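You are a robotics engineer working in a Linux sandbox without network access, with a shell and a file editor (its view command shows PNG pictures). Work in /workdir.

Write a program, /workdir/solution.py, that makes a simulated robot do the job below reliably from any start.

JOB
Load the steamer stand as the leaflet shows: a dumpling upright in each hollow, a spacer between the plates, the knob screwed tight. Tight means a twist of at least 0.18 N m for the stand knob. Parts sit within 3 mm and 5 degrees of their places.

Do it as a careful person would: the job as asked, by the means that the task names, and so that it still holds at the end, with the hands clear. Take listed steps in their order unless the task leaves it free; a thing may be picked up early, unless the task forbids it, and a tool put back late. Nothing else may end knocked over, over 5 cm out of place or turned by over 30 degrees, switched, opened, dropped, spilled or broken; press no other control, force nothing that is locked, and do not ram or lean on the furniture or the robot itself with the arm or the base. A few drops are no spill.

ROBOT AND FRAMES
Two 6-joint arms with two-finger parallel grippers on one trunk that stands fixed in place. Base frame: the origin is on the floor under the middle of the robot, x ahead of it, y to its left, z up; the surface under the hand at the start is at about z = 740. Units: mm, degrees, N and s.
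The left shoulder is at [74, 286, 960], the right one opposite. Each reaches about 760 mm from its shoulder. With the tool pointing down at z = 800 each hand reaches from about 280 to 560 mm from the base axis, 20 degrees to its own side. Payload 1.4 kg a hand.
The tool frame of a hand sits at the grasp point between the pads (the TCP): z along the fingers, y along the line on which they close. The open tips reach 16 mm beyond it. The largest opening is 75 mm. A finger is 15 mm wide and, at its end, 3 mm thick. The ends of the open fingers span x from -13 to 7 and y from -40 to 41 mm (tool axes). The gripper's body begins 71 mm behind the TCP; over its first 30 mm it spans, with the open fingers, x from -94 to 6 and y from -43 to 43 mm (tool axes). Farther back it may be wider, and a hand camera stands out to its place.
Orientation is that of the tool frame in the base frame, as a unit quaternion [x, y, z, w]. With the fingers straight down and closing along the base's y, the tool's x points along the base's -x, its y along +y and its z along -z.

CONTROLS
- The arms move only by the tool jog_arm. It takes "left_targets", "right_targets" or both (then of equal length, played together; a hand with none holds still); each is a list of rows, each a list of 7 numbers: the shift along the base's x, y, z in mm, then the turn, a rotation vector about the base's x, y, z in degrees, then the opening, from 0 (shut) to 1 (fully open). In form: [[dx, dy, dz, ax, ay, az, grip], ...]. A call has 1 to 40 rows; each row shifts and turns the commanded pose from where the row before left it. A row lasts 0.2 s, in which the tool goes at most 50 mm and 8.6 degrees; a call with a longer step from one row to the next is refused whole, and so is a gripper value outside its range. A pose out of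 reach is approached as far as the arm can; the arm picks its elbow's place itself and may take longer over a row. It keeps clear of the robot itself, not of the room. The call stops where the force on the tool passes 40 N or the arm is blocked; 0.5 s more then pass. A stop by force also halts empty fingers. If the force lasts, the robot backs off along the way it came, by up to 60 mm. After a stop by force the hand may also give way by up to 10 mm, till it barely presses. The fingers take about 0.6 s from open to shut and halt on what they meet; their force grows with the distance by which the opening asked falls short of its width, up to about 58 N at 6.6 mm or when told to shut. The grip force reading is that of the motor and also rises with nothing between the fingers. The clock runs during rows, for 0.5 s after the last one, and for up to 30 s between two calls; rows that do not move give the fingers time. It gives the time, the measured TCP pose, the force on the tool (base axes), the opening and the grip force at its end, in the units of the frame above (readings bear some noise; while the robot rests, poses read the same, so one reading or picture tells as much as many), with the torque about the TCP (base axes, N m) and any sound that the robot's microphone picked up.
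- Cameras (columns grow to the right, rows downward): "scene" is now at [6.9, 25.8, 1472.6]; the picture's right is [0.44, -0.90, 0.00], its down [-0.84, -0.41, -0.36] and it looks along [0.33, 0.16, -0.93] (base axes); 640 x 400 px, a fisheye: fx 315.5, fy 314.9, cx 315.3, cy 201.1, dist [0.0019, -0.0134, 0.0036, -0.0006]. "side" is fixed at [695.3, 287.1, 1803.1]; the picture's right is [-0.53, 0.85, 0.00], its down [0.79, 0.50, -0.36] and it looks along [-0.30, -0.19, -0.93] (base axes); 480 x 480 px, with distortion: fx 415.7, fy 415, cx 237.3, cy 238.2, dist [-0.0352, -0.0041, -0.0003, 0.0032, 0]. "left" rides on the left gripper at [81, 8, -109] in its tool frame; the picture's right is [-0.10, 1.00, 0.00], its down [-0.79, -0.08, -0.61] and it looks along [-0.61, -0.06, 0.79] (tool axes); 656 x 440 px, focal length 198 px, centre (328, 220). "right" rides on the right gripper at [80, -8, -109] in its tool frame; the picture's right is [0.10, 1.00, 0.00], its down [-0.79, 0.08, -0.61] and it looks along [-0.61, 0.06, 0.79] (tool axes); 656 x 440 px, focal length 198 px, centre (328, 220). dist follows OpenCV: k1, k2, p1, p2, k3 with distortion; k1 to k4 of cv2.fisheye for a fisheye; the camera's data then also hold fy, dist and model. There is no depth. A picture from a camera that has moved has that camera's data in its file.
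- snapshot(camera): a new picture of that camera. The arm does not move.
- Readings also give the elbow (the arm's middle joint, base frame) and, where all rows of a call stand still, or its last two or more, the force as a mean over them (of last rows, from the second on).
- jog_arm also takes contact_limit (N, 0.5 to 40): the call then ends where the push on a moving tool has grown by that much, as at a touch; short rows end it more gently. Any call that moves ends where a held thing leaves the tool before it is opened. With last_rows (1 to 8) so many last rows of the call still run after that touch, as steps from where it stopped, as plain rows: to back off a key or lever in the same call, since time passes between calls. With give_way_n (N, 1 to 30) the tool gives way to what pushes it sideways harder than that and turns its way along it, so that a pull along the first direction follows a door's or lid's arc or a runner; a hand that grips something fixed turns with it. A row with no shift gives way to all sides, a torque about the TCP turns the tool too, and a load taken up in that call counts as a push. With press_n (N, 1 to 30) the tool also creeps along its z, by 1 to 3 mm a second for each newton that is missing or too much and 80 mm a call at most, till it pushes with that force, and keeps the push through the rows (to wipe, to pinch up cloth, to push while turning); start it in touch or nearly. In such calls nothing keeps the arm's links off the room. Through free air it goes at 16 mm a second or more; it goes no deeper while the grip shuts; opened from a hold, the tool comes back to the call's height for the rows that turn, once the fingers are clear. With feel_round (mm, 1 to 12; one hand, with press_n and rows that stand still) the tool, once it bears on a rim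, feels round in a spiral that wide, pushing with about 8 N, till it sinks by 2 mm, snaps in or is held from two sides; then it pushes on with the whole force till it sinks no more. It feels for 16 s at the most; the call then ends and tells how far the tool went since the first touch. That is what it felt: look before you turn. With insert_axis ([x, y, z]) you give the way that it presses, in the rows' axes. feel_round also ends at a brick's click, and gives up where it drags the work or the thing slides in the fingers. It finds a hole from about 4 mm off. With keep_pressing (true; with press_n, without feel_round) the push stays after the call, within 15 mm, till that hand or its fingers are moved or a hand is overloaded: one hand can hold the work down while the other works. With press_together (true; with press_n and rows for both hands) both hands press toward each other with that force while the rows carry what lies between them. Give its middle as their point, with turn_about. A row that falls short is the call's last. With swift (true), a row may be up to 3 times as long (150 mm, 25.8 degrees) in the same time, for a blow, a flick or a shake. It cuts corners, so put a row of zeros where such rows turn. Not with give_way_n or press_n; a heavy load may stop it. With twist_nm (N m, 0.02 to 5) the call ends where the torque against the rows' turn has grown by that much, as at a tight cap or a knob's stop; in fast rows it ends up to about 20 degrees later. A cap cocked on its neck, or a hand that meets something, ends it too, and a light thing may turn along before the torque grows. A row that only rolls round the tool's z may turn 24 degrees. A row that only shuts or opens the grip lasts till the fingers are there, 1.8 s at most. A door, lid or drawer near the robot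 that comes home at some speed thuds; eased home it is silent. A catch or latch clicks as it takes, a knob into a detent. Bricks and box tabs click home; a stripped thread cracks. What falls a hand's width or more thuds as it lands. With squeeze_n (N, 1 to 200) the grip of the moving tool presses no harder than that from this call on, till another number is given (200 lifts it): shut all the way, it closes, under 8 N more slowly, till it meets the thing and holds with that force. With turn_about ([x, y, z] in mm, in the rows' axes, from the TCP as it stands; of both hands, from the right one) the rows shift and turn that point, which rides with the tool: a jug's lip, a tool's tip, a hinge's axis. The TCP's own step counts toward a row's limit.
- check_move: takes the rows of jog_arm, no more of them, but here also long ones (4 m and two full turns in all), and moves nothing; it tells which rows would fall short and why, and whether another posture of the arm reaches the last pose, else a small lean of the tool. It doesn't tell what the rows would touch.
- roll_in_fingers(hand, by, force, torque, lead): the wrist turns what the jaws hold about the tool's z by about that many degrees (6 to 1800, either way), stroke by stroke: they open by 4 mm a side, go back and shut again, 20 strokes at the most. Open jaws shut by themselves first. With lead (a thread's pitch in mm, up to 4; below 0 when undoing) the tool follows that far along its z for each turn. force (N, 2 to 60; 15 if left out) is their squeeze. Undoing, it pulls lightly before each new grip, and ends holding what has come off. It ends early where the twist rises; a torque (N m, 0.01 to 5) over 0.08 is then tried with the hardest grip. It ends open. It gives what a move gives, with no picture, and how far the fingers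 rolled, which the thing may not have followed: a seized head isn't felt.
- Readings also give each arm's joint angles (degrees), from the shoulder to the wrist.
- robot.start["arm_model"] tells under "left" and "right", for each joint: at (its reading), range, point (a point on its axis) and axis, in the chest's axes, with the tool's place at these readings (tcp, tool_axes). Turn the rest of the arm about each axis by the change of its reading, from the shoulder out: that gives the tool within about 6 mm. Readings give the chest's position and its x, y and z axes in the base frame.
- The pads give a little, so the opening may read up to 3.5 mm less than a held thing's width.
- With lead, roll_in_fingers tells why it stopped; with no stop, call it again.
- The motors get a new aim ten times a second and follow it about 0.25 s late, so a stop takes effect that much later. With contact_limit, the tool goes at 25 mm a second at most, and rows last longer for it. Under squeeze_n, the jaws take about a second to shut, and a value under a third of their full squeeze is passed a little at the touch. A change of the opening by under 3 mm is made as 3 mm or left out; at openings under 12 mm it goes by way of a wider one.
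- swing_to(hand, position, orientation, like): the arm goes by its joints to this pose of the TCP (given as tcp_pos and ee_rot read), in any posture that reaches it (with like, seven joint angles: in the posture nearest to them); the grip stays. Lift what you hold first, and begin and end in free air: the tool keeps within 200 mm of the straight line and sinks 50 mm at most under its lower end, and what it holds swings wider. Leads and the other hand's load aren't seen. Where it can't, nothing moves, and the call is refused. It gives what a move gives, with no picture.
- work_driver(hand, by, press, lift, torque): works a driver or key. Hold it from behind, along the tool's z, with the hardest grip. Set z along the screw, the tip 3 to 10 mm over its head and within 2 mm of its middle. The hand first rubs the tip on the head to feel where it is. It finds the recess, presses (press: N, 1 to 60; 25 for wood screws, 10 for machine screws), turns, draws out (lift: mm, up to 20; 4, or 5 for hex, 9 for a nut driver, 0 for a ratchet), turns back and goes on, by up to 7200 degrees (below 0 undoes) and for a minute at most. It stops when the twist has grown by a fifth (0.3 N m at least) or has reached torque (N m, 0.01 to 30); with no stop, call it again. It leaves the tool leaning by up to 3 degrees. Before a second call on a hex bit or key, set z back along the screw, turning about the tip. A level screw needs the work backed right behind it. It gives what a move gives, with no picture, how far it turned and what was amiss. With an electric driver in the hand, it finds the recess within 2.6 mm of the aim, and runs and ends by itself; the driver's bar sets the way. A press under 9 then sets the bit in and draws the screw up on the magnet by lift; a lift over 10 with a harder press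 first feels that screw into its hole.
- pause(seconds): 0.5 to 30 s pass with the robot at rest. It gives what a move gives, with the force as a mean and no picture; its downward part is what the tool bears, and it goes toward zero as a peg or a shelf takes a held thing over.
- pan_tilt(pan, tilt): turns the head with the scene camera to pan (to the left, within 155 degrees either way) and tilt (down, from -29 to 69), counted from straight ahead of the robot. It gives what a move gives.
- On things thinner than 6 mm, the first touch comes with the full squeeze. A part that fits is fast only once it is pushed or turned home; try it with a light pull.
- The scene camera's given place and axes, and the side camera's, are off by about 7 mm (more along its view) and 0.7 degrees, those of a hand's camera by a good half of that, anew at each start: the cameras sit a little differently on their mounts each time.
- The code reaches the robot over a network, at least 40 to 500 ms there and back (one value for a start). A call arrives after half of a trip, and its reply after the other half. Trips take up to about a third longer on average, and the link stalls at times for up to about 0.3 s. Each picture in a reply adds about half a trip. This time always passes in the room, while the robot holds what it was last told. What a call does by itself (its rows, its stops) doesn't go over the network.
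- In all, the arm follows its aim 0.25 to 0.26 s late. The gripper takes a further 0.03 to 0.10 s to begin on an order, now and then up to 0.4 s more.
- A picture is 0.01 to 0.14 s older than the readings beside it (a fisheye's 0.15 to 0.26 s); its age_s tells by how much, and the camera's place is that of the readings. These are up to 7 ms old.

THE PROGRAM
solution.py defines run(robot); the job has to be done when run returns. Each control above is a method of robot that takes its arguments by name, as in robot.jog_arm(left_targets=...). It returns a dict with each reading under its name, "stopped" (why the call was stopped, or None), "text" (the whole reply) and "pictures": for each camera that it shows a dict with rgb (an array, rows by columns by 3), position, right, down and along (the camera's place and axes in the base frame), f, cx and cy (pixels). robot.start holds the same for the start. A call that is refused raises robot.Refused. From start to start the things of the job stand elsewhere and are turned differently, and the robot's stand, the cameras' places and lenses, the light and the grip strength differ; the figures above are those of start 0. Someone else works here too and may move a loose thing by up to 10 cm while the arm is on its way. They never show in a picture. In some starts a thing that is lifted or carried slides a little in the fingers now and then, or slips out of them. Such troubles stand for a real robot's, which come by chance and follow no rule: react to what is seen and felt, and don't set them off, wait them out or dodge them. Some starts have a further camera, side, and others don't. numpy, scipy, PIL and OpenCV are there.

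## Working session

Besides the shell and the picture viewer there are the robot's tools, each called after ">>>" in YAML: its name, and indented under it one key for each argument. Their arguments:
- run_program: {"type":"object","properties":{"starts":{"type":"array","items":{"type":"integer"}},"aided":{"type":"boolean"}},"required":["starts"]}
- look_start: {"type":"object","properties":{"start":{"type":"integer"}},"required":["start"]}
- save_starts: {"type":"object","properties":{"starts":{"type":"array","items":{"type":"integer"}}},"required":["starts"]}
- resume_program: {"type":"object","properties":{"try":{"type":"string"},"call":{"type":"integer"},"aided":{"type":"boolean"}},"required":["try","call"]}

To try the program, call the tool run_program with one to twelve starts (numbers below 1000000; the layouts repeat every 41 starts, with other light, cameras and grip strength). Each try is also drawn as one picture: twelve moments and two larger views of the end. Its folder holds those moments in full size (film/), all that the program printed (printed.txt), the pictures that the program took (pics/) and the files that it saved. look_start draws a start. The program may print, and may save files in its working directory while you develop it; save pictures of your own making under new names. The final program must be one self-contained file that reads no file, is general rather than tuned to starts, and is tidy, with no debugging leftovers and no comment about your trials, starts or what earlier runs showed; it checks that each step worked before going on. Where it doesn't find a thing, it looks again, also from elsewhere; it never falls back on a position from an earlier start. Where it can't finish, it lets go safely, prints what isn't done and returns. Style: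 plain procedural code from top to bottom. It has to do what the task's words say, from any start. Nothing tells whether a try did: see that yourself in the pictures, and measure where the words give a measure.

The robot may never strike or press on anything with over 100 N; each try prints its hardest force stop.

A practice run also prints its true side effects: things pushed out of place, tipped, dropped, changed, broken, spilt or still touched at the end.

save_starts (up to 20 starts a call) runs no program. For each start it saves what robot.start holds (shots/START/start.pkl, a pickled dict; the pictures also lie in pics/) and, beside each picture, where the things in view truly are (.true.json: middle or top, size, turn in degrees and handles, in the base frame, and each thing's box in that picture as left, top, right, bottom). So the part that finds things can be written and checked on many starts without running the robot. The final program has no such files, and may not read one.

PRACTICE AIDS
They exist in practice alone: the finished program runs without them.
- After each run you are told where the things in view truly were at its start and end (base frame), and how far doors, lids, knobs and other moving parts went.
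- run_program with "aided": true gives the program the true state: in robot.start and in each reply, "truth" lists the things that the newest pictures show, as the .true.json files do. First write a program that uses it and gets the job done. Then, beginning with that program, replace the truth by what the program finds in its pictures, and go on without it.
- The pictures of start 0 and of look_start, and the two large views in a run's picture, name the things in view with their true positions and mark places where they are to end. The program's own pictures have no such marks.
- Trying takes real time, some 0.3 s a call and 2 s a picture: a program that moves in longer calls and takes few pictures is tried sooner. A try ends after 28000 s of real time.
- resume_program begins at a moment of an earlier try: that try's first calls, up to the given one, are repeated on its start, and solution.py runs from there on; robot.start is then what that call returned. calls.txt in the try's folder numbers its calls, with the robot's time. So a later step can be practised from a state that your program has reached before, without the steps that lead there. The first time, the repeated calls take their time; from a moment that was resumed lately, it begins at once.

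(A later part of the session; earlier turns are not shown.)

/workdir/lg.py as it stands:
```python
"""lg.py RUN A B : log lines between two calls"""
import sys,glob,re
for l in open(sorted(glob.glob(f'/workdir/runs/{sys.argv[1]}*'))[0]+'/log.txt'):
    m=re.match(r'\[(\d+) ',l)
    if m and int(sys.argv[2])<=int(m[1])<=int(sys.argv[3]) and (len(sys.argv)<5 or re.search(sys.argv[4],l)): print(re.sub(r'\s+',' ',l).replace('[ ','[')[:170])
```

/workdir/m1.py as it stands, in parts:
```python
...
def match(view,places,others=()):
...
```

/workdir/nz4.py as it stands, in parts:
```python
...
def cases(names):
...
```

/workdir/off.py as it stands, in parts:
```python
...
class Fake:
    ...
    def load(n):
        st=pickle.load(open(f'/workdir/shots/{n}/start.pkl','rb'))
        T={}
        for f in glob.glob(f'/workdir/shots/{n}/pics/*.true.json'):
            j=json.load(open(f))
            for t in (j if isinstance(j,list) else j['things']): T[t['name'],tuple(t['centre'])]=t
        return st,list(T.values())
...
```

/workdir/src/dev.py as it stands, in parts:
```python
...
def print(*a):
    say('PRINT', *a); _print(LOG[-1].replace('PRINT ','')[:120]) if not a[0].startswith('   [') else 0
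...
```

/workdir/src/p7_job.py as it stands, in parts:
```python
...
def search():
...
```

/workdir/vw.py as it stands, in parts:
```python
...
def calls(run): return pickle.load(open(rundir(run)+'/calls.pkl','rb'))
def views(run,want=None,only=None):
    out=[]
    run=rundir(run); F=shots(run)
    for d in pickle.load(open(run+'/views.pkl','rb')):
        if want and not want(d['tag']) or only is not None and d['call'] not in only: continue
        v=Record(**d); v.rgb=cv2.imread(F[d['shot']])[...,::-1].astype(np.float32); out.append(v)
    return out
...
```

```bash
cd /workdir && cat nz4.py | cut -c1-240; python3 nz4.py 047 2>&1 | tail -30 | cut -c1-220; ls runs/047_start22 | head -30; cat runs/047_start22/printed.txt | tail -5
```

```text
"""nz4.py RUNS : true offsets (radial, tangential; along, across) of nested dumplings, with the measurements"""
import sys,pickle,glob,re,numpy as np
np.set_printoptions(precision=2,suppress=True,linewidth=200)
vec=lambda s:np.array(s.split(),float)
def cases(names):
  for run in sorted(sum([glob.glob(f'/workdir/runs/{a}*') for a in names if a[0]!='-'],[])):
    try: C=pickle.load(open(run+'/calls.pkl','rb')); L=open(run+'/log.txt').read().split('\n'); VW={d['call']:d for d in pickle.load(open(run+'/views.pkl','rb'))}
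    except Exception: continue
    tilt=None; sp=None; down=None; hand=[]; w=0
    for l in L:
        m=re.search(r'FETCH dumpling \[.*?\] (\w+) tilt (\S+)',l)
        if m: arm,tilt=m[1],float(m[2]); hand=[]
        m=re.search(r'\] down \[(.*?)\]',l)
        if m: down=vec(m[1])
        m=re.search(r'spot dumpling (\w+) .* (\d\.\d\d) (\d\.\d\d) (-?\d\.\d\d) doubt (\S+)',l)
        if m: sp=m.groups()
        m=re.search(r'in hand dumpling (\w+) \[(.*?)\].*\] (\d+\.\d) (\d+\.\d) T',l)
        if m: w=float(m[3]); hand.append(vec(m[2]))
        m=re.match(r'\[(\d+) \d+s\] NESTED \[(.*?)\] T \[(.*?)\]',l)
        if not m or int(m[1])>=len(C) or C[int(m[1])][0]!='snapshot' or int(m[1]) not in VW: continue
        T=C[int(m[1])][2].get('truth') or []; P=[t for t in T if 'plate' in t['name'] and t['centre'][2]>770]; D=[t for t in T if 'dumpling' in t['name']]
        if not P or not D: continue
        p=max(P,key=lambda t:t['centre'][2]); tool=VW[int(m[1])]['tool']
        D=[d for d in D if d['centre'][2]>p['centre'][2]]
        if not D: continue
        d=min(D,key=lambda d:np.linalg.norm(np.array(d['centre'][:2])-tool[0][:2]))
        r=np.array(d['centre'][:2])-p['centre'][:2]; a=np.degrees(np.arctan2(r[1],r[0])); y=p.get('yaw') or 0
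        k=y+45*np.round((a-y)/45); e=np.array([np.cos(np.radians(k)),np.sin(np.radians(k))]); off=r-50*e
        ac=tool[1][:2,1]/np.linalg.norm(tool[1][:2,1]); R=np.array([[ac[1],-ac[0]],ac])
        yield dict(run=run.split('/')[-1],call=int(m[1]),arm=arm,tilt=tilt,w=w,off=off,rt=np.array([off@e,off@[-e[1],e[0]]]),R=R,meas=vec(m[2])[:2],down=down,hand=hand,score=float(sp[3]),doubt=float(sp[4]),dz=d['centre'][2]-p['centre'][2],l
if __name__=='__main__':
    Z=[c for c in cases(sys.argv[1:]) if c['w']>28 and np.linalg.norm(c['off'])<8 and c['dz']==9]
    g=lambda k:np.array([c[k] for c in Z]); n=np.linalg.norm(g('off'),axis=1)
    print(len(Z),'k',np.unique(g('k')),'radial/tang',g('rt').mean(0),g('rt').std(0),'hist',np.histogram(n,[0,1,1.5,2,2.5,3,3.5,4,9])[0])
    for t in np.unique(g('tilt')):
        B=[c for c in Z if c['tilt']==t]; A=np.array([np.r_[c['R']@c['off'],c['R']@c['meas'],c['R']@(c['off']-c['meas']),c['R']@c['down'][:2],c['R']@(c['off']+c['down'][:2])] for c in B])
        print('tilt',t,len(B),'true|meas|true-meas|down|true+down',A.mean(0),A.std(0))
    for r in np.unique(g('run')):
        B=[c for c in Z if c['run']==r]
        if len(B)>7: A=np.array([c['R']@c['off'] for c in B]); print(r,len(B),A.mean(0),A.std(0),end=' | ')
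122 k [45.] radial/tang [-0.34  0.15] [1.16 1.23] hist [32 30 20 23 14  3  0  0]
tilt -12.0 3 true|meas|true-meas|down|true+down [ 1.56 -0.68  1.39  0.25  0.16 -0.93 -0.71  0.29  0.85 -0.39] [0.92 1.5  0.93 1.26 0.36 0.24 0.07 0.21 0.94 1.29]
tilt -0.0 64 true|meas|true-meas|down|true+down [-0.42 -0.06 -0.3  -0.05 -0.13 -0.01 -0.09  0.03 -0.52 -0.03] [1.32 1.01 1.07 0.89 1.05 0.94 0.56 0.58 1.35 0.93]
tilt 12.0 23 true|meas|true-meas|down|true+down [-0.73  0.05 -0.54  0.25 -0.19 -0.19 -0.22 -0.15 -0.95 -0.1 ] [1.18 1.01 1.1  0.77 0.91 0.71 0.58 0.53 1.19 0.78]
tilt 24.0 17 true|meas|true-meas|down|true+down [ 0.53 -0.07  0.39  0.38  0.15 -0.44 -0.41  0.15  0.12  0.09] [1.45 0.99 1.27 0.97 0.86 0.56 0.51 0.53 1.42 1.02]
tilt 35.0 13 true|meas|true-meas|down|true+down [-0.43 -0.05 -0.59  0.99  0.16 -1.05  0.19 -0.07 -0.23 -0.13] [1.25 0.96 1.05 0.82 1.22 1.19 0.66 0.53 1.18 1.  ]
tilt 45.0 2 true|meas|true-meas|down|true+down [ 0.25  0.44  2.71  0.3  -2.46  0.14  0.06 -0.01  0.31  0.43] [0.   0.21 0.77 1.08 0.77 1.29 0.01 0.06 0.02 0.27]
047_start17 11 [-0.84  0.67] [1.39 1.08] | 047_start19 10 [0.14 0.01] [1.42 1.18] | 047_start21 11 [-0.44  0.08] [1.17 1.07] | 047_start22 10 [-0.13 -0.28] [1.62 0.77] | 047_start23 10 [-0.06 -0.03] [2.25 0.85] | 047_sta
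calls.pkl
calls.txt
film
film.png
log.txt
pics
printed.txt
solution.py
state_00_43.pkl
state_00_63.pkl
state_01_63.pkl
state_02_95.pkl
state_03_116.pkl
state_04_137.pkl
state_04_141.pkl
state_05_170.pkl
state_06_196.pkl
state_07_225.pkl
state_08_258.pkl
state_09_279.pkl
state_10_301.pkl
state_11_323.pkl
state_12_344.pkl
state_13_373.pkl
state_14_405.pkl
state_15_427.pkl
state_16_453.pkl
state_17_478.pkl
state_18_499.pkl
views.pkl
[141 295s] Trying again: the dumpling is not where it was.
[703 1477s] The steamer stand is loaded and its knob is tight.
real 1439 cpu 133
```

```bash
cd /workdir; grep -n -E "HOLLOW|DECK|SHAPES|PROFILE" src/p4_things.py | cut -c1-220 | head -20; sed -n 1,40p src/p4_things.py | cut -c1-220
```

```text
6:PROFILES = {
13:HEIGHT = {kind: profile[-1][1] for kind, profile in PROFILES.items()}
14:RADIUS = {kind: max(r for r, _ in profile) for kind, profile in PROFILES.items()}
18:DECK = 12.2
19:HOLLOWS = 50 * toward(45 + 90.0 * np.arange(4)) + 3 * UP
20:STEAM_HOLES = np.array([r * toward(90.0 * k + angle) + DECK * UP for k in range(4)
29:    return np.array([r * toward(a) + z * UP for r, z in PROFILES[kind] for a in np.arange(around) * 360 / around])
34:    half = np.array(PROFILES[kind], np.float32)
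40:CLOUDS = {kind: surface_points(kind, 72) for kind in PROFILES}
41:DISTANCES = {kind: distance_table(kind) for kind in PROFILES}
72:            off = length((places[..., None, :] - on_thing(plate, HOLLOWS))[..., :2]).min(-1)
74:            level = np.maximum(level, over * (plate.place[2] + np.interp(off, [7, 22], [HOLLOWS[0, 2], DECK])))
203:    flat = sample(spots, project(view, on_thing(plate, level_grid((0, 0), 100, 1.0, DECK))), 0)
300:    radii = np.interp(heights, *np.array(PROFILES["dumpling"]).T[::-1]) - 0.4
339:    floors = on_thing(fit_holes(view, max(plates, key=lambda plate: plate.place[2]), SLIDING_AND_SPINNING)[0], HOLLOWS)


# ---------------------------------------------------------------- shapes

# Every part is round. Its outline is given as (radius, height above its base).
PROFILES = {
    "stand": [(62, 2.6), (13.5, 15), (12, 22)],
    "rod": [(4, 0), (4, 168)],
    "plate": [(63, 0), (76, 11), (84, 11), (84, 12.2), (12, 12.2), (12, 28)],
    "spacer": [(11, 0), (11, 23), (10, 24)],
    "knob": [(11, 0), (11, 9), (14.7, 13), (14.7, 29), (12, 32)],
    "dumpling": [(12, 0), (15.8, 2.5), (18.2, 6.5), (19.2, 11.5), (18.8, 16), (16.8, 21.5), (12.8, 27), (7.5, 32), (3.2, 36), (1.5, 39)]}
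HEIGHT = {kind: profile[-1][1] for kind, profile in PROFILES.items()}
RADIUS = {kind: max(r for r, _ in profile) for kind, profile in PROFILES.items()}
WAIST = {"stand": 2.6, "plate": 12.2, "spacer": 12.0, "knob": 21.0, "dumpling": 11.5}  # where each is widest
FALLEN = {"spacer": [90], "knob": [84, 180]}  # the leans at which these can lie; a dumpling can at almost any
SMALL = {"spacer": 30, "knob": 20, "dumpling": 42}  # the parts that can fall over, and the lean from which they right themselves
DECK = 12.2
HOLLOWS = 50 * toward(45 + 90.0 * np.arange(4)) + 3 * UP
STEAM_HOLES = np.array([r * toward(90.0 * k + angle) + DECK * UP for k in range(4)
                        for r, angle in [(58, 0), (66, -5), (66, 5), (75, -9), (75, 0), (75, 9)]])
PLEATS, PLEATED, PLEAT_ANGLES = 11, 0.43, np.arange(66) * 360 / 66
PLEAT_POINTS = np.array([np.interp(z, [15, 21, 27, 33], [16.9, 14.7, 10.5, 5.2]) * toward(PLEAT_ANGLES) + z * UP for z in np.arange(13, 30, 2.0)])
COUNT = {"stand": 1, "plate": 3, "spacer": 2, "knob": 1, "dumpling": 12}
NEAR = 45.0  # distances beyond this are of no interest


def surface_points(kind, around):
    return np.array([r * toward(a) + z * UP for r, z in PROFILES[kind] for a in np.arange(around) * 360 / around])


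def distance_table(kind):
    """Signed distance to a part's surface by radius and height, in half millimetres."""
    half = np.array(PROFILES[kind], np.float32)
    polygon = np.vstack([half, half[::-1] * np.float32([-1, 1])])
    return np.array([[-cv2.pointPolygonTest(polygon, (r, z), True) for z in np.arange(-NEAR, HEIGHT[kind] + NEAR, 0.5)]
                     for r in np.arange(0, RADIUS[kind] + NEAR, 0.5)])


CLOUDS = {kind: surface_points(kind, 72) for kind in PROFILES}
```

```bash
cd /workdir && cat > nz5.py <<'E'
import sys,numpy as np
from nz4 import cases
Z=[c for c in cases(sys.argv[1:]) if c['w']>28 and np.linalg.norm(c['off'])<8 and c['dz']==9]
n=np.array([np.linalg.norm(c['off']) for c in Z]); B=[0,1,1.5,2,2.5,2.75,3,3.25,3.5,3.75,4,9]
h=np.histogram(n,B)[0]; print(len(n),h, np.sort(n)[-8:].round(2))
rng=np.random.default_rng(0);N=200000
res=[]
for s in np.arange(0.9,1.7,0.05):
  for L in (2,2.2,2.4,2.6,2.8,3.0,3.2,3.5,4,9):
    t=rng.normal(0,s,(N,2)); r=np.linalg.norm(t,axis=1,keepdims=True); t=t*np.minimum(1,L/r)
    t=t+rng.uniform(-.5,.5,(N,2))+rng.uniform(-.5,.5,(N,2)); t[:,1]+=rng.uniform(-.44,.44,N)
    p=np.histogram(np.linalg.norm(t,axis=1),B)[0]/N+1e-5
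    res.append(((h*np.log(p)).sum(),s,L))
for L in sorted({r[2] for r in res}): print(L,np.round(max(r for r in res if r[2]==L),2))
E
python3 nz5.py 036 040 042 047 2>&1 | tail -14
```

```text
323 [73 91 54 65 19 14  5  2  0  0  0] [3.   3.04 3.07 3.14 3.18 3.24 3.25 3.37]
2 [-574.07    1.35    2.  ]
2.2 [-562.09    1.3     2.2 ]
2.4 [-559.22    1.25    2.4 ]
2.6 [-560.37    1.2     2.6 ]
2.8 [-562.93    1.2     2.8 ]
3.0 [-565.59    1.15    3.  ]
3.2 [-567.31    1.15    3.2 ]
3.5 [-568.47    1.15    3.5 ]
4 [-569.34    1.15    4.  ]
9 [-569.43    1.15    9.  ]
```

```bash
cd /workdir && grep -h NESTED runs/047*/log.txt runs/042*/log.txt | grep -o "tilt.*" | sort | uniq -c; grep -H KNOB runs/047*/log.txt | cut -c1-200; for r in runs/047*; do grep " turn " $r/log.txt | tail -3 | awk '{printf "%s %s | ", $4, $NF}'; echo; done
```

```text
    192 tilt 0
     17 tilt 1
     16 tilt 2
      6 tilt 3
      1 tilt 6
      1 tilt 7
runs/047_start17/log.txt:[694 1326s] KNOB [0.   0.   0.91] 1.00 0.51 2197.9161997456586 T none
runs/047_start19/log.txt:[699 1282s] KNOB [ 0.    0.   -0.32] 1.00 0.59 2190.3750545066764 T none
runs/047_start21/log.txt:[712 1306s] KNOB [ 0.    0.   -1.78] 1.00 0.64 2188.685930548489 T none
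runs/047_start22/log.txt:[703 1477s] KNOB [0.   0.   0.05] 1.00 0.65 2195.443032353723 T none
runs/047_start23/log.txt:[706 1487s] KNOB [ 0.    0.   -2.33] 1.00 0.64 2199.368918042221 T none
runs/047_start42/log.txt:[842 1826s] KNOB [0.   0.   1.15] 1.00 0.74 2198.074122256144 T none
runs/047_start43/log.txt:[732 1453s] KNOB [ 0.    0.   -0.33] 1.00 0.53 2192.168754339109 T none
runs/047_start46/log.txt:[758 1542s] KNOB [ 0.    0.   -0.95] 1.00 0.54 2195.827025682542 T none
runs/047_start55/log.txt:[709 1276s] KNOB [ 0.    0.   -0.23] 1.00 0.57 2195.3851232650104 T none
runs/047_start59/log.txt:[709 1305s] KNOB [ 0.    0.   -0.95] 1.00 0.45 2197.085661169144 T none
runs/047_start63/log.txt:[680 1296s] KNOB [ 0.    0.   -0.04] 1.00 0.53 2196.5220018759424 T none
runs/047_start9/log.txt:[710 1304s] KNOB [0.   0.   0.52] 1.00 0.59 2196.542925412885 T none
2173 0.18] | 2185 0.36] | 2197 0.45] | 
2166 0.18] | 2178 ] | 2190 0.41] | 
2148 0.12] | 2176 0.31] | 2188 0.38] | 
2155 0.11] | 2183 0.34] | 2195 0.43] | 
2175 0.23] | 2187 0.32] | 2199 0.46] | 
2158 0.08] | 2186 0.33] | 2198 ] | 
2168 0.17] | 2180 0.31] | 2192 0.45] | 
2155 0.12] | 2183 0.35] | 2195 0.49] | 
2155 0.12] | 2183 0.33] | 2195 0.46] | 
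2173 ] | 2185 0.36] | 2197 ] | 
2172 0.23] | 2184 0.34] | 2196 0.51] | 
2172 0.23] | 2184 0.37] | 2196 0.49] | 
```

```bash
cd /workdir && grep -n -B6 -A3 "keeps missing" runs/047_start42/log.txt | cut -c1-220; grep -n -B4 -A8 "spacer is not where" runs/047_start42/log.txt | cut -c1-220; grep -n -B4 -A8 "stand is not where" runs/047_start55/log.txt | cut -c1-220
```

```text
428-[591 1294s] HELD BACK [-0.36  1.59 -1.28  0.88 -0.66 -0.55] [-0.  0.  1. -1. -0. -0.]
429-[591 1294s] down [0.87 0.72 6.72] [-0.4  0.4  0.8]
430-[593 1298s] HELD BACK [-0.02 -2.07  1.35 -0.64  0.63  0.57] [-0. -0.  1. -1.  0.  0.]
431-[593 1298s] down [-1.57 -1.47 -3.19] [2.2 2.6 1. ]
432-[595 1301s] down [1.63 0.76 3.82] [-1.  -0.4  1.1]
433-[597 1305s] down [-0.94  1.47  1.52] [-0.2 -1.3 -0.9]
434:[597 1305s] PRINT Trying again: the right hand keeps missing its aim.
435-[597 1305s] == stack 18
436-[600 1310s] outline 0.50 0.49
437-[600 1310s] in hand knob False [ 1.08 -0.13] [0. 0. 0.] 29.1 37.4 T none
34-[63 166s] == stack 1
35-[63 166s] SHIFT spacer [ 688.86 -156.53  740.  ] -> [494.  64. 740.] right tilt 42 12.851720896201833 40.0 cost 14.2
36-[68 183s] identify spacer [] []
37-[68 183s] spot spacer False False 1.00 0.00 0.00 doubt 0.19 T [ 8.1 73.5  0. ] tilt 0
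38:[68 183s] PRINT Trying again: the spacer is not where it was.
39-[68 183s] == stack 1
40-[70 186s] found spacer [698.52 -82.25 740.  ] 0.0 T [-1.5 -0.7  0. ] tilt 0
41-[74 192s] identify spacer ['0.35 0 0', '0.14 90 24', '0.02 90 12', '-0.09 90 36'] 0.35
42-[74 192s] spot spacer True (array([698.92, -82.25, 740.  ]), array([0.4, 0. , 0. ]), 0) 1.00 1.00 0.00 doubt 0.16 T [-1.9 -0.7  0. ] tilt 0
43-[74 192s] SHIFT spacer [698.92 -82.25 740.  ] -> [510.  96. 740.] right tilt 50 28.819442557723615 40.0 cost 16.0
44-[78 200s] spot spacer True (array([698.3 , -82.28, 740.  ]), array([-0.62, -0.03,  0.  ]), 0) 1.00 1.00 0.00 doubt 0.20 T [-1.3 -0.7  0. ] tilt 0
45-[80 206s] down [-1.4   1.54 -1.46] [-3.  -1.2  0.7]
46-[84 211s] grip [2.07 2.19 0.87] 21.0 18.2
19-[43 108s] found dumpling [ 529.42 -250.1   744.  ] 0.0 T [-69.4   6.1   0. ] tilt 0
20-[43 108s] == stack 0
21-[43 108s] SHIFT stand [604.66 184.17 740.  ] -> [406. 176. 740.] left tilt 40 -12.005785537302765 -20.0 cost 19.2
22-[47 118s] spot stand False False 0.79 0.21 0.00 doubt 1.07 T [-91.7  15.8  73. ] tilt 0
23:[47 118s] PRINT Trying again: the stand is not where it was.
24-[47 118s] == stack 0
25-[53 128s] found stand [512. 200. 740.] 0.0 T [ 1.  0. 73.] tilt 0
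26-[53 128s] SHIFT stand [512. 200. 740.] -> [406. 176. 740.] left tilt 20 -12.475475926113523 -20.0 cost 18.0
27-[57 136s] spot stand True (array([512.95, 200.05, 740.  ]), array([0.95, 0.05, 0.  ]), 0) 1.00 0.96 0.00 doubt 1.02 T [ 0. -0. 73.] tilt 0
28-[59 141s] down [-0.59  1.66 -0.96] [ 2.6 -0.2 -0.7]
29-[63 145s] grip [0.46 0.67 0.06] 7.4 43.9
30-[63 145s] outline 1.00 0.97
31-[63 145s] in hand stand True [0.02 0.64] [0. 0. 0.] 7.4 43.9 T [ 0.2 -0.4 73. ] tilt 0
```

```bash
cd /workdir && grep -H -E "NESTED.*tilt ([3-9]|[1-9][0-9])" runs/04[027]*/log.txt runs/036*/log.txt | cut -c1-200; cat > tl.py <<'E'
"""tl.py RUNS : tilts of the parts in the stack at the last sighting of each"""
import sys,pickle,glob,numpy as np
for run in sorted(sum([glob.glob(f'/workdir/runs/{a}*') for a in sys.argv[1:]],[])):
    try: C=pickle.load(open(run+'/calls.pkl','rb'))
    except Exception: continue
    T=[(n,c[2].get('truth')) for n,c in enumerate(C) if c[2]!='refused' and c[0]=='snapshot' and c[2].get('truth')]
    out=[]
    for n,tr in T[-3:]:
        out.append((n,[(t['name'][-5:],t['centre'][2],t.get('tilt')) for t in tr if (t.get('tilt') or 0)>2]))
    print(run[-12:],out)
E
python3 tl.py 047 2>&1 | cut -c1-300
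```

```text
runs/040_start59/log.txt:[464 886s] NESTED [-0.5   2.94  0.  ] T [ 2.5 -5.  -1. ] tilt 3
runs/040_start62/log.txt:[410 836s] NESTED [-0.35 -0.43  0.  ] T [-1.4  1.3 -2. ] tilt 3
runs/040_start63/log.txt:[437 877s] NESTED [-2.34  3.58  0.  ] T [-0.4 -1.4 -2. ] tilt 3
runs/040_start63/log.txt:[486 953s] NESTED [-0.19 -1.13  0.  ] T [ 0.2 -0.2 -2. ] tilt 3
runs/042_start55/log.txt:[197 364s] NESTED [0.91 0.51 0.  ] T [2.  1.6 1. ] tilt 6
runs/042_start58/log.txt:[451 807s] NESTED [-3.47 -1.43  0.  ] T [ 2.1  1.8 -1. ] tilt 3
runs/047_start19/log.txt:[450 802s] NESTED [-0.76  0.11  0.  ] T [ 1.4 -1.  -2. ] tilt 3
runs/047_start23/log.txt:[295 625s] NESTED [-3.53  2.25  0.  ] T [ 4.2 -5.6 -1. ] tilt 3
runs/047_start55/log.txt:[475 821s] NESTED [-3.64  1.91  0.  ] T [ 5.5 -1.1 -2. ] tilt 3
runs/047_start59/log.txt:[304 549s] NESTED [-3.16  0.62  0.  ] T [ 3.2 -3.7 -1. ] tilt 3
runs/047_start63/log.txt:[432 808s] NESTED [1.83 1.75 0.  ] T [-1.6  1.2  0. ] tilt 7
runs/047_start9/log.txt:[469 818s] NESTED [-2.94  3.11  0.  ] T [-1.4 -5.5 -2. ] tilt 3
runs/036_start1/log.txt:[773 1675s] NESTED [-0.55 -0.1   0.  ] T [ 2.7  0.  -1. ] tilt 3
runs/036_start18/log.txt:[954 2097s] NESTED [-0.92  3.35  0.  ] T [ 3.4 -3.9 -3. ] tilt 3
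runs/036_start18/log.txt:[999 2184s] NESTED [-0.56  3.13  0.  ] T [ 4.4 -4.5 -2. ] tilt 4
runs/036_start19/log.txt:[774 1790s] NESTED [-0.26  1.01  0.  ] T [4.3 0.  1. ] tilt 9
runs/036_start19/log.txt:[1016 2254s] NESTED [0.89 2.77 0.  ] T [  3.2  -1.2 -51. ] tilt 8
/047_start17 [(678, []), (683, []), (694, [])]
/047_start19 [(680, []), (685, []), (699, [])]
/047_start21 [(692, []), (697, []), (712, [])]
/047_start22 [(686, []), (691, []), (703, [])]
/047_start23 [(685, []), (690, []), (706, [])]
/047_start42 [(826, []), (831, []), (842, [])]
/047_start43 [(714, []), (719, []), (732, [])]
/047_start46 [(741, []), (746, []), (758, [])]
/047_start55 [(692, []), (697, []), (709, [])]
/047_start59 [(693, []), (698, []), (709, [])]
/047_start63 [(664, []), (669, []), (680, [])]
s/047_start9 [(694, []), (699, []), (710, [])]
```

```bash
cd /workdir && cat > tl2.py <<'E'
import sys,pickle,glob,numpy as np
run,a,b=sys.argv[1],int(sys.argv[2]),int(sys.argv[3])
C=pickle.load(open(glob.glob(f'/workdir/runs/{run}*')[0]+'/calls.pkl','rb'))
for n in range(a,min(b,len(C))):
    c=C[n]
    if c[2]!='refused' and c[0]=='snapshot':
        tr=c[2].get('truth') or []
        print(n,c[2].get('time'),len(tr),[(t['name'][-5:],t['centre'],t.get('tilt')) for t in tr if (t.get('tilt') or 0)>2])
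E
python3 tl2.py 047_start63 420 520 | cut -c1-200; python3 tl2.py 042_start55 190 270 | cut -c1-200;python3 tl2.py 036_start19 770 830 | cut -c1-200
```

```text
422 None 16 []
424 None 16 []
426 None 16 []
432 None 16 [('pling', [317.0, 195.0, 889.0], 7)]
436 None 16 [('pling', [317.0, 195.0, 889.0], 7)]
443 None 16 [('pling', [317.0, 195.0, 889.0], 7)]
445 None 16 [('pling', [317.0, 195.0, 889.0], 7)]
447 None 16 [('pling', [317.0, 195.0, 889.0], 7)]
453 None 16 [('pling', [316.0, 194.0, 890.0], 5)]
458 None 16 [('pling', [316.0, 194.0, 890.0], 5)]
465 None 16 [('pling', [316.0, 194.0, 890.0], 5)]
467 None 16 [('pling', [316.0, 194.0, 890.0], 5)]
469 None 16 [('pling', [316.0, 194.0, 890.0], 5)]
477 None 16 [('pling', [316.0, 194.0, 890.0], 5)]
481 None 16 [('pling', [316.0, 194.0, 890.0], 5)]
487 None 16 [('pling', [316.0, 194.0, 890.0], 5)]
489 None 16 [('pling', [316.0, 194.0, 890.0], 5)]
491 None 16 [('pling', [316.0, 194.0, 890.0], 5)]
497 None 16 [('pling', [316.0, 194.0, 890.0], 5)]
502 None 16 [('pling', [316.0, 194.0, 890.0], 5)]
510 None 16 [('pling', [316.0, 194.0, 890.0], 5)]
512 None 16 [('pling', [316.0, 194.0, 890.0], 5)]
514 None 16 [('pling', [316.0, 194.0, 890.0], 5)]
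516 None 16 [('pling', [316.0, 194.0, 890.0], 5)]
197 None 16 [('pling', [365.0, 156.0, 786.0], 6)]
203 None 16 [('pling', [365.0, 156.0, 786.0], 6)]
210 None 16 [('pling', [365.0, 156.0, 786.0], 6)]
212 None 16 [('pling', [365.0, 156.0, 786.0], 6)]
214 None 16 [('pling', [365.0, 156.0, 786.0], 6)]
220 None 16 [('pling', [365.0, 156.0, 786.0], 6)]
225 None 16 [('pling', [365.0, 156.0, 786.0], 6)]
229 None 16 [('pling', [365.0, 156.0, 786.0], 6)]
235 None 16 [('pling', [365.0, 156.0, 786.0], 6)]
237 None 16 [('pling', [365.0, 156.0, 786.0], 6)]
239 None 16 [('pling', [365.0, 156.0, 786.0], 6)]
241 None 16 [('pling', [365.0, 156.0, 786.0], 6)]
245 None 16 [('pling', [365.0, 156.0, 786.0], 5)]
251 None 16 [('pling', [365.0, 156.0, 786.0], 5)]
255 None 16 [('pling', [365.0, 156.0, 786.0], 5)]
259 None 16 [('pling', [365.0, 156.0, 786.0], 5)]
265 None 16 [('pling', [365.0, 156.0, 786.0], 5)]
267 None 16 [('pling', [365.0, 156.0, 786.0], 5)]
269 None 16 [('pling', [365.0, 156.0, 786.0], 5)]
774 None 16 [('pling', [-289.0, 462.0, 13.0], 125), ('pling', [306.0, 125.0, 786.0], 9)]
779 None 16 [('pling', [-289.0, 462.0, 13.0], 125), ('pling', [306.0, 125.0, 786.0], 9)]
790 None 16 [('pling', [-289.0, 462.0, 13.0], 125), ('pling', [306.0, 125.0, 786.0], 9)]
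794 None 16 [('pling', [-289.0, 462.0, 13.0], 125), ('pling', [306.0, 125.0, 786.0], 9)]
799 None 16 [('pling', [-289.0, 462.0, 13.0], 125), ('pling', [306.0, 125.0, 786.0], 9)]
803 None 16 [('pling', [-289.0, 462.0, 13.0], 125), ('pling', [306.0, 125.0, 786.0], 9)]
807 None 16 [('pling', [-289.0, 462.0, 13.0], 125), ('pling', [306.0, 125.0, 786.0], 9)]
811 None 16 [('pling', [-289.0, 462.0, 13.0], 125), ('pling', [306.0, 125.0, 786.0], 9)]
816 None 16 [('pling', [-289.0, 462.0, 13.0], 125), ('pling', [306.0, 125.0, 786.0], 9)]
820 None 16 [('pling', [-289.0, 462.0, 13.0], 125), ('pling', [306.0, 125.0, 786.0], 9)]
824 None 16 [('pling', [-289.0, 462.0, 13.0], 125), ('pling', [306.0, 125.0, 786.0], 9)]
828 None 16 [('pling', [-289.0, 462.0, 13.0], 125), ('pling', [306.0, 125.0, 786.0], 9)]
```

```bash
cd /workdir && python3 lg.py 047_start63 418 460 | cut -c1-200; python3 - <<'E'
import pickle
C=pickle.load(open('/workdir/runs/047_start63/calls.pkl','rb'))
for n in (426,432,453,458,516,680):
    print(n,[(t['name'][-5:],t['centre'],t.get('yaw'),t.get('tilt')) for t in C[n][2]['truth'] if t['centre'][2]>870])
E
```

```text
[422 790s] grip [-1.81 -1.27 -0.91] 31.7 3.8 
[422 790s] pleats 0.71 
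[422 790s] in hand dumpling True [2.56 0.02] [0. 0. 0.] 31.7 3.8 T [-0.6 1. -0. ] tilt 0 
[424 792s] pleats 0.71 
[424 792s] in hand dumpling True [0.36 -0.25] [0. 0. 0.] 31.7 3.8 T [-0.5 3.7 0.6] tilt 0 
[426 799s] pleats 0.59 
[426 799s] in hand dumpling True [0.83 0.19] [0. 0. 0.] 31.7 3.6 T [-3.7 2.2 0.9] tilt 0 
[426 799s] stack [0.02 -0.01 -0.38] -0.0 16 doubt 0.21 T [-0.1 0.2 0.4] tilt 0 
[428 804s] down [0.34 0.56 0.28] [0. 0. 0.5] 
[432 808s] stack [-0.83 -0.28 0.18] 2.6 9 doubt 0.22 T [0.7 1.5 -0.2] tilt 2 
[432 808s] spot dumpling True (array([318.59, 193.76, 869. ]), array([1.83, 1.75, 0. ]), 0) 0.91 0.25 0.58 doubt 0.22 T [-1.6 1.2 0. ] tilt 7 
[432 808s] NESTED [1.83 1.75 0. ] T [-1.6 1.2 0. ] tilt 7 
[432 808s] == stack 16 
[432 808s] FETCH dumpling [444.75 7.36 744. ] left tilt 12 pick -10 cost 13.0 
[436 816s] spot dumpling True (array([444.05, 7.09, 744. ]), array([-0.7 , -0.27, 0. ]), 0) 1.00 0.82 0.73 doubt 0.19 T [0.9 -0.1 0. ] tilt 0 
[438 820s] down [-1.33 -0.27 -0.42] [-1.9 2. -0.1] 
[443 826s] grip [1.76 0.85 0.61] 30.7 3.9 
[443 826s] pleats 0.67 
[443 826s] in hand dumpling True [0.34 0.72] [0. 0. 0.] 30.7 3.9 T [1.1 0.7 -0. ] tilt 0 
[445 828s] pleats 0.67 
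[445 828s] in hand dumpling True [0.25 0.08] [0. 0. 0.] 30.7 3.7 T [-0.2 0. 0.4] tilt 0 
[447 833s] pleats 0.68 
[447 833s] in hand dumpling True [0.03 -0.71] [0. 0. 0.] 30.7 4.1 T [-0.4 -0.6 0.1] tilt 0 
[447 833s] stack [0.79 0.92 0.2 ] -2.3 10 doubt 0.20 T [-0. 0.6 -0.2] tilt 2 
[449 837s] down [0.14 0.47 -1.46] [1.4 -1.2 -0.1] 
[453 841s] stack [0.1 -0.46 -0.51] -0.3 24 doubt 0.22 T [-0.1 0.1 0.5] tilt 0 
[453 841s] spot dumpling True (array([285.3 , 131.41, 869. ]), array([0.34, -0.2 , 0. ]), 0) 0.71 0.39 0.75 doubt 0.22 T [-0.3 -0.4 0. ] tilt 0 
[453 841s] NESTED [0.34 -0.2 0. ] T [-0.3 -0.4 0. ] tilt 0 
[453 841s] == stack 17 
[453 841s] FETCH dumpling [451.07 -196.59 744. ] right tilt 24 pick 30 cost 14.5 
[458 855s] spot dumpling True (array([450.57, -195.98, 744. ]), array([-0.5 , 0.61, 0. ]), 0) 1.00 0.77 0.74 doubt 0.35 T [-104.6 293. 21. ] tilt 0 
[460 859s] down [-0.7 0.22 -1.16] [-1.3 -1.3 0.8] 
426 [('pling', [379.0, 159.0, 889.0], 52.0, 0), ('plate', [333.0, 145.0, 880.0], -119.0, 0), ('pling', [315.0, 196.0, 934.0], 110.0, 0)]
432 [('pling', [379.0, 159.0, 888.0], 52.0, 2), ('plate', [333.0, 146.0, 880.0], -119.0, 2), ('pling', [317.0, 195.0, 889.0], 110.0, 7)]
453 [('pling', [379.0, 159.0, 889.0], 52.0, 0), ('plate', [333.0, 145.0, 880.0], -119.0, 0), ('pling', [316.0, 194.0, 890.0], 110.0, 5), ('pling', [285.0, 131.0, 889.0], -14.0, 0)]
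458 [('pling', [379.0, 159.0, 889.0], 52.0, 0), ('plate', [333.0, 145.0, 880.0], -119.0, 0), ('pling', [316.0, 194.0, 890.0], 110.0, 5), ('pling', [285.0, 131.0, 889.0], -14.0, 0)]
516 [('pling', [379.0, 159.0, 889.0], 52.0, 0), ('plate', [333.0, 145.0, 880.0], -119.0, 0), ('pling', [316.0, 194.0, 890.0], 110.0, 5), ('pling', [285.0, 131.0, 889.0], -14.0, 0)]
680 [('pling', [380.0, 157.0, 889.0], 49.0, 0), ('plate', [334.0, 146.0, 880.0], -122.0, 0), ('pling', [321.0, 194.0, 889.0], 109.0, 0), ('pling', [286.0, 134.0, 889.0], -16.0, 0)]
```

```bash
cd /workdir && python3 lg.py 042_start55 183 200 | cut -c1-200; python3 - <<'E'
import pickle
C=pickle.load(open('/workdir/runs/042_start55/calls.pkl','rb'))
for n in (191,197,245,269):
    if C[n][0]=='snapshot': print(n,[(t['name'][-5:],t['centre'],t.get('yaw'),t.get('tilt')) for t in C[n][2]['truth'] if t['centre'][2]>770])
E
```

```text
[185 346s] grip [0.04 0.78 -0.99] 31.0 3.5 
[185 346s] pleats 0.50 
[185 346s] in hand dumpling True [2.94 -0.11] [0. 0. 0.] 31.0 3.5 T [1.8 0.3 -0. ] tilt 1 
[187 348s] pleats 0.48 
[187 348s] in hand dumpling True [0.07 -0.57] [0. 0. 0.] 31.0 3.6 T [4.1 0.3 0.1] tilt 1 
[189 353s] pleats 0.65 
[189 353s] in hand dumpling True [-4.62 -1.11] [0. 0. 0.] 31.0 3.9 T [1.4 4.1 0.9] tilt 1 
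[189 353s] stack [0.42 -0.49 -0.88] -0.0 22 doubt 1.17 T [-0.5 -0. 0.9] tilt 0 
[191 357s] down [1.04 1.17 -0.3 ] [-0.8 0.1 0.9] 
[193 360s] down [-0.36 -0.36 0.09] [-1.7 -0.1 0.3] 
[197 364s] stack [-0.35 0.36 -0.25] -0.1 21 doubt 1.01 T [-0.2 -0.4 0.3] tilt 0 
[197 364s] spot dumpling True (array([362.96, 154.38, 765. ]), array([0.91, 0.51, 0. ]), 0) 1.00 0.30 0.68 doubt 1.01 T [2. 1.6 1. ] tilt 6 
[197 364s] NESTED [0.91 0.51 0. ] T [2. 1.6 1. ] tilt 6 
[197 364s] == stack 5 
[197 364s] FETCH dumpling [474.87 -107.51 744. ] right tilt 45 pick 0 cost 13.6 
197 [('stand', [407.0, 175.0, 824.0], -124.0, 0), ('plate', [407.0, 175.0, 776.0], -110.0, 0), ('pling', [453.0, 197.0, 785.0], -56.0, 0), ('pling', [365.0, 156.0, 786.0], -7.0, 6), ('pling', [387.0, 218.0, 785.0], -69.0, 0)]
245 [('stand', [407.0, 175.0, 824.0], -124.0, 0), ('plate', [407.0, 175.0, 776.0], -110.0, 0), ('pling', [453.0, 197.0, 785.0], -56.0, 0), ('pling', [365.0, 156.0, 786.0], -7.0, 5), ('pling', [387.0, 218.0, 785.0], -69.0, 0), ('pling', [429.0, 132.0, 785.0], 48.0, 0), ('pacer', [408.0, 175.0, 912.0], -28.0, 1)]
269 [('stand', [407.0, 175.0, 824.0], -124.0, 0), ('plate', [407.0, 175.0, 776.0], -110.0, 0), ('pling', [453.0, 197.0, 785.0], -56.0, 0), ('pling', [365.0, 156.0, 786.0], -7.0, 5), ('pling', [387.0, 218.0, 785.0], -69.0, 0), ('pling', [429.0, 132.0, 785.0], 48.0, 0), ('pacer', [407.0, 175.0, 802.0], -28.0, 0), ('plate', [342.0, 199.0, 945.0], -110.0, 0)]
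```

```bash
cd /workdir && cat > nz6.py <<'E'
import sys,pickle,glob,re,numpy as np
np.set_printoptions(precision=2,suppress=True,linewidth=200)
vec=lambda s:np.array(s.split(),float)
def cases(names):
  for run in sorted(sum([glob.glob(f'/workdir/runs/{a}*') for a in names],[])):
    try: L=open(run+'/log.txt').read().split('\n'); VW={d['call']:d for d in pickle.load(open(run+'/views.pkl','rb'))}
    except Exception: continue
    c=None
    for l in L:
        n=re.match(r'\[(\d+)',l); n=n and int(n[1])
        m=re.search(r'FETCH dumpling \[.*?\] (\w+) tilt (\S+)',l)
        if m: c=dict(run=run[-12:],arm=m[1],tilt=float(m[2]),hand=[],T=[],calls=[],ok=[])
        if 'Trying again' in l: c=None
        if c is None: continue
        m=re.search(r'spot dumpling True .*doubt (\S+) T \[(.*?)\]',l)
        if m and 'spotT' not in c: c['spotT']=vec(m[2]); c['spotdoubt']=float(m[1]); c['spotcall']=n
        m=re.search(r'\] grip \[(.*?)\]',l)
        if m: c['grip']=vec(m[1])
        m=re.search(r'\] down \[(.*?)\]',l)
        if m and 'grip' not in c: c['down']=vec(m[1])
        m=re.search(r'in hand dumpling (\w+) \[(.*?)\].*\] (\d+\.\d) (\d+\.\d) T \[(.*?)\]',l)
        if m: c['hand'].append(vec(m[2])); c['T'].append(vec(m[5])); c['calls'].append(n); c['ok'].append(m[1]=='True'); c['w']=float(m[3])
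        m=re.search(r'\] stack .*doubt (\S+) T \[(.*?)\]',l)
        if m and len(c['hand'])==3 and 'stackT' not in c:
            c['stackT']=vec(m[2]); c['call']=n
            if all(k in VW for k in c['calls']) and 'spotT' in c and all(c['ok']):
                c['tools']=[VW[k]['tool'] for k in c['calls']]; c['views']=[VW[k] for k in c['calls']]
                def frame(t): ac=t[1][:,1]*[1,1,0]; ac/=np.linalg.norm(ac); return np.array([np.cross(ac,[0,0,1]),ac,[0,0,1]])
                c['F']=[frame(t) for t in c['tools']]
                c['err']=c['F'][2]@(c['T'][2]-c['stackT'])   # true - believed in hand, relative to the stack
                if np.abs(c['err']).max()<8 and np.abs(c['hand'][2][0])<2 and np.abs(c['hand'][1][0])<2: yield c
            c=None
if __name__=='__main__':
    Z=list(cases(sys.argv[1:])); print(len(Z))
    for t in np.unique([c['tilt'] for c in Z]):
        B=[c for c in Z if c['tilt']==t]
        if len(B)<8: continue
        E=np.array([c['err'] for c in B]); r=np.array([c['hand'][0][0] for c in B]); g=np.array([c['F'][0]@c['tools'][0][1]@c['grip'] +0 for c in B]); d=np.array([c['F'][0]@c['down'] for c in B])
        A=np.c_[np.ones(len(B)),r]; k=np.linalg.lstsq(A,E[:,0],rcond=None)[0]
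        A2=np.c_[A,(g-d)[:,[0,2]]]; k2=np.linalg.lstsq(A2,E[:,0],rcond=None)[0]
        print('tilt',t,len(B),'err',E.mean(0),E.std(0),'corr r',r.mean().round(2),r.std().round(2),'fit',k,(E[:,0]-A@k).std().round(2),'| +shift',k2,(E[:,0]-A2@k2).std().round(2), 'ez vs r',np.polyfit(r,E[:,2],1))
E
python3 nz6.py 036 040 042 047 2>&1 | tail -12
```

```text
284
tilt -0.0 159 err [-0.09  0.07 -0.33] [0.61 0.55 0.39] corr r 0.3 0.51 fit [ 0.05 -0.48] 0.56 | +shift [ 0.04 -0.5  -0.02 -0.03] 0.56 ez vs r [ 0.12 -0.36]
tilt 12.0 62 err [-0.1   0.01 -0.31] [0.97 0.52 0.39] corr r 0.1 0.56 fit [-0.01 -0.94] 0.82 | +shift [-0.02 -0.94  0.04 -0.02] 0.82 ez vs r [ 0.32 -0.34]
tilt 24.0 41 err [-0.77  0.08 -0.12] [1.13 0.54 0.46] corr r 0.68 1.36 fit [-0.57 -0.3 ] 1.05 | +shift [-0.46 -0.28 -0.3   0.29] 1.04 ez vs r [ 0.05 -0.15]
tilt 35.0 15 err [-2.41  0.02 -0.11] [2.24 0.81 0.55] corr r 1.27 2.38 fit [-1.7  -0.56] 1.8 | +shift [-2.03 -0.51 -1.54  1.25] 1.36 ez vs r [ 0.02 -0.14]
```

```bash
cd /workdir && cat > nz7.py <<'E'
from nz6 import *
Z=list(cases(sys.argv[1:]))
for c in Z:
    v=c['views'][0]; b=c['tools'][0][0]+c['tools'][0][1]@[4,0,16]-[0,0,7]; d=b-v['place']; c['el']=-d[2]/np.linalg.norm(d)
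    c['r']=c['hand'][0][0]; c['e0']=c['F'][0]@c['T'][0]; c['e1']=c['F'][1]@c['T'][1]; c['s']=c['F'][0]@c['spotT']
for c in Z:
    if c['tilt']>30 or abs(c['err'][0])>2.2: print(c['run'],c['call'],c['arm'][0],c['tilt'],'el %.2f'%c['el'],'spot',c['s'][:2],'e0',c['e0'],'r',c['r'],'e1',c['e1'],'err',c['err'],'stack',c['F'][2]@c['stackT'],[float(h[0]) for h in c['hand'][1:]])
for t in (0,12,24,35):
    B=[c for c in Z if c['tilt']==t]; r=np.array([c['r']*(c['el']>0.35) for c in B]); e=np.array([c['err'][0] for c in B])
    print(t,'el %.2f'%np.mean([c['el'] for c in B]),[(s,float(np.sqrt(((e+(1-s)*r)**2).mean()).round(2)),float((e+(1-s)*r).mean().round(2))) for s in (0,.25,.5,.75,1)])
E
python3 nz7.py 036 040 042 047 2>&1 | tail -32 | cut -c1-220
```

```text
/036_start18 552 l 24.0 el 0.59 spot [5.2  1.39] e0 [4.56 0.62 0.  ] r 0.72 e1 [3.78 0.61 0.2 ] err [-2.33 -0.14 -0.3 ] stack [3.94 0.35 0.6 ] [-0.06, -0.21]
/036_start18 577 r 24.0 el 0.61 spot [ 3.55 -4.15] e0 [ 4.14 -4.86  0.  ] r 2.59 e1 [ 1.71 -3.64  0.3 ] err [-2.3   0.18  0.2 ] stack [-1.46 -4.07  0.6 ] [-0.15, -0.74]
/036_start18 833 r 35.0 el 0.43 spot [-1.8  -6.87] e0 [-1.84 -6.51  0.  ] r 1.41 e1 [-3.3 -7.1 -0.3] err [-0.82 -0.59  0.6 ] stack [-3.24 -4.18  0.  ] [-0.32, -0.2]
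/036_start19 1343 r 35.0 el 0.44 spot [-1.57  0.15] e0 [-2.04  0.68 -0.1 ] r -2.93 e1 [ 0.82  0.35 -0.6 ] err [1.04 0.62 0.1 ] stack [ 0.25 -0.45  0.2 ] [-0.04, -0.13]
/036_start19 1369 r 35.0 el 0.42 spot [-2.27 -0.04] e0 [-2.28  0.1   0.  ] r 0.43 e1 [-2.34  0.01 -0.3 ] err [-2.24 -1.1   0.3 ] stack [-0.49 -0.09  0.4 ] [-0.25, 0.26]
/040_start55 480 l 35.0 el 0.41 spot [ 0.07 -0.53] e0 [-0.26 -0.15  0.  ] r 3.9 e1 [-3.83 -0.38  0.9 ] err [-3.23  0.79 -0.1 ] stack [0.21 0.92 0.7 ] [-0.48, 0.11]
/040_start63 429 l 24.0 el 0.61 spot [ 0.03 -0.09] e0 [0.01 0.85 0.  ] r 1.97 e1 [-2.05 -0.23  0.5 ] err [-2.24  0.43  0.4 ] stack [-0.59 -0.55  0.3 ] [-0.01, -0.17]
s/042_start4 279 l 12.0 el 0.75 spot [-2.27 -0.06] e0 [-2.38  0.43  0.  ] r -0.89 e1 [-1.52  1.14 -0.4 ] err [-2.7  0.9  0.1] stack [-0.7 -1.5  0.8] [0.57, -1.42]
/042_start53 291 l 24.0 el 0.58 spot [2.99 0.57] e0 [3.38 1.24 0.  ] r 3.36 e1 [-0.61  0.2   0.9 ] err [-3.65 -1.24  1.  ] stack [0.61 1.97 0.7 ] [0.12, -0.39]
/042_start53 440 r 35.0 el 0.44 spot [-1.79 -5.02] e0 [-2.47 -4.31  0.  ] r -1.41 e1 [-1.1  -4.56  0.2 ] err [ 0.34  0.37 -0.4 ] stack [-0.34 -2.09  0.5 ] [0.06, 0.23]
/047_start17 484 l 24.0 el 0.59 spot [-2.64  1.82] e0 [-2.67  1.72  0.  ] r 0.92 e1 [-3.2   1.16  0.4 ] err [-2.47  0.06  0.7 ] stack [1.68 2.1  0.1 ] [-0.24, -0.05]
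/047_start19 423 l 35.0 el 0.45 spot [-1.28  0.57] e0 [-1.66 -0.46  0.  ] r 3.91 e1 [-6.07  1.14 -0.7 ] err [-6.3   0.16 -1.1 ] stack [0.2 0.  0.4] [-1.62, -1.26]
/047_start21 433 l 35.0 el 0.43 spot [-2.86 -0.09] e0 [-3.26 -1.75  0.  ] r 1.98 e1 [-4.13 -1.    0.3 ] err [-3.6   1.01 -0.4 ] stack [-2.39  1.81  0.7 ] [0.15, 0.61]
/047_start23 289 l 35.0 el 0.45 spot [ 3.92 -3.99] e0 [ 3.94 -4.62  0.  ] r 3.69 e1 [ 0.   -3.51  0.5 ] err [-4.05  0.03 -0.1 ] stack [ 3.63 -3.58  0.7 ] [0.5, 0.68]
/047_start23 423 r 35.0 el 0.46 spot [-5.98 -6.66] e0 [-6.1  -5.24  0.  ] r -2.87 e1 [-3.05 -5.33 -0.3 ] err [ 1.64 -0.07 -0.9 ] stack [-1.78 -4.91  0.9 ] [0.02, -0.24]
/047_start42 229 r 12.0 el 0.75 spot [0.32 1.16] e0 [0.34 0.94 0.  ] r 1.3 e1 [-1.35  0.38  0.2 ] err [-2.26 -0.32  0.3 ] stack [ 1.65  0.67 -0.2 ] [-0.21, -0.56]
/047_start55 301 l 45.0 el 0.25 spot [-0.77 -0.81] e0 [-0.75 -1.76  0.  ] r -0.57 e1 [-0.31 -1.5  -0.1 ] err [ 1.72 -0.61  0.5 ] stack [-1.1   0.09  0.5 ] [1.51, 1.12]
/047_start55 326 l 35.0 el 0.41 spot [-1.2  -0.93] e0 [-1.58 -1.85  0.  ] r 1.97 e1 [-2.25 -1.51  0.  ] err [-2.09  0.25 -0.3 ] stack [-0.41 -0.66  0.3 ] [-0.57, -0.36]
/047_start55 448 l 35.0 el 0.41 spot [ 0.44 -0.56] e0 [ 0.41 -1.5   0.  ] r 3.23 e1 [-3.42 -1.28  1.5 ] err [-2.83  0.09 -0.7 ] stack [-0.41 -0.03  1.2 ] [-0.2, -0.26]
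/047_start55 495 r 35.0 el 0.44 spot [-3.78 -0.72] e0 [-2.82  0.15  0.  ] r -1.47 e1 [-2.03  0.32  0.1 ] err [-6.06 -2.29  0.3 ] stack [ 5.37  1.67 -0.1 ] [0.04, 0.12]
/047_start59 459 l 35.0 el 0.43 spot [4.11 1.32] e0 [4.98 0.82 1.  ] r 4.1 e1 [1.42 0.45 1.6 ] err [-1.86 -0.15  0.9 ] stack [ 2.12 -1.99  0.8 ] [0.62, 0.76]
/047_start63 403 l 24.0 el 0.60 spot [-0.42  0.74] e0 [-1.09  0.26  0.  ] r 0.97 e1 [-1.77  0.69  0.  ] err [-2.23  0.57  0.1 ] stack [-0.03  0.09  0.5 ] [-0.06, -0.25]
/047_start63 426 l 35.0 el 0.45 spot [-1.11  1.05] e0 [-1.15 -0.22  0.  ] r 2.56 e1 [-3.65  0.8   0.6 ] err [-4.06  0.67  0.5 ] stack [-0.16  0.15  0.4 ] [0.36, 0.83]
s/047_start9 336 l 24.0 el 0.61 spot [-0.84 -4.13] e0 [-0.89 -4.58  0.  ] r 2.24 e1 [-3.08 -4.42  0.  ] err [-2.71  0.17  0.7 ] stack [-3.91 -4.4  -0.8 ] [0.01, 0.41]
s/047_start9 463 l 35.0 el 0.45 spot [ 0.99 -3.13] e0 [ 1.39 -3.49  0.  ] r 0.53 e1 [ 0.76 -3.47  0.4 ] err [-2.01  0.46 -0.4 ] stack [-2.8  -4.25  0.3 ] [0.13, 0.19]
0 el 0.87 [(0, 0.65, 0.21), (0.25, 0.59, 0.13), (0.5, 0.56, 0.06), (0.75, 0.57, -0.02), (1, 0.62, -0.09)]
12 el 0.75 [(0, 0.82, -0.01), (0.25, 0.82, -0.03), (0.5, 0.85, -0.05), (0.75, 0.91, -0.08), (1, 0.97, -0.1)]
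24 el 0.60 [(0, 1.42, -0.09), (0.25, 1.25, -0.26), (0.5, 1.17, -0.43), (0.75, 1.22, -0.6), (1, 1.37, -0.77)]
35 el 0.43 [(0, 2.38, -1.14), (0.25, 2.36, -1.46), (0.5, 2.53, -1.77), (0.75, 2.86, -2.09), (1, 3.29, -2.41)]
```

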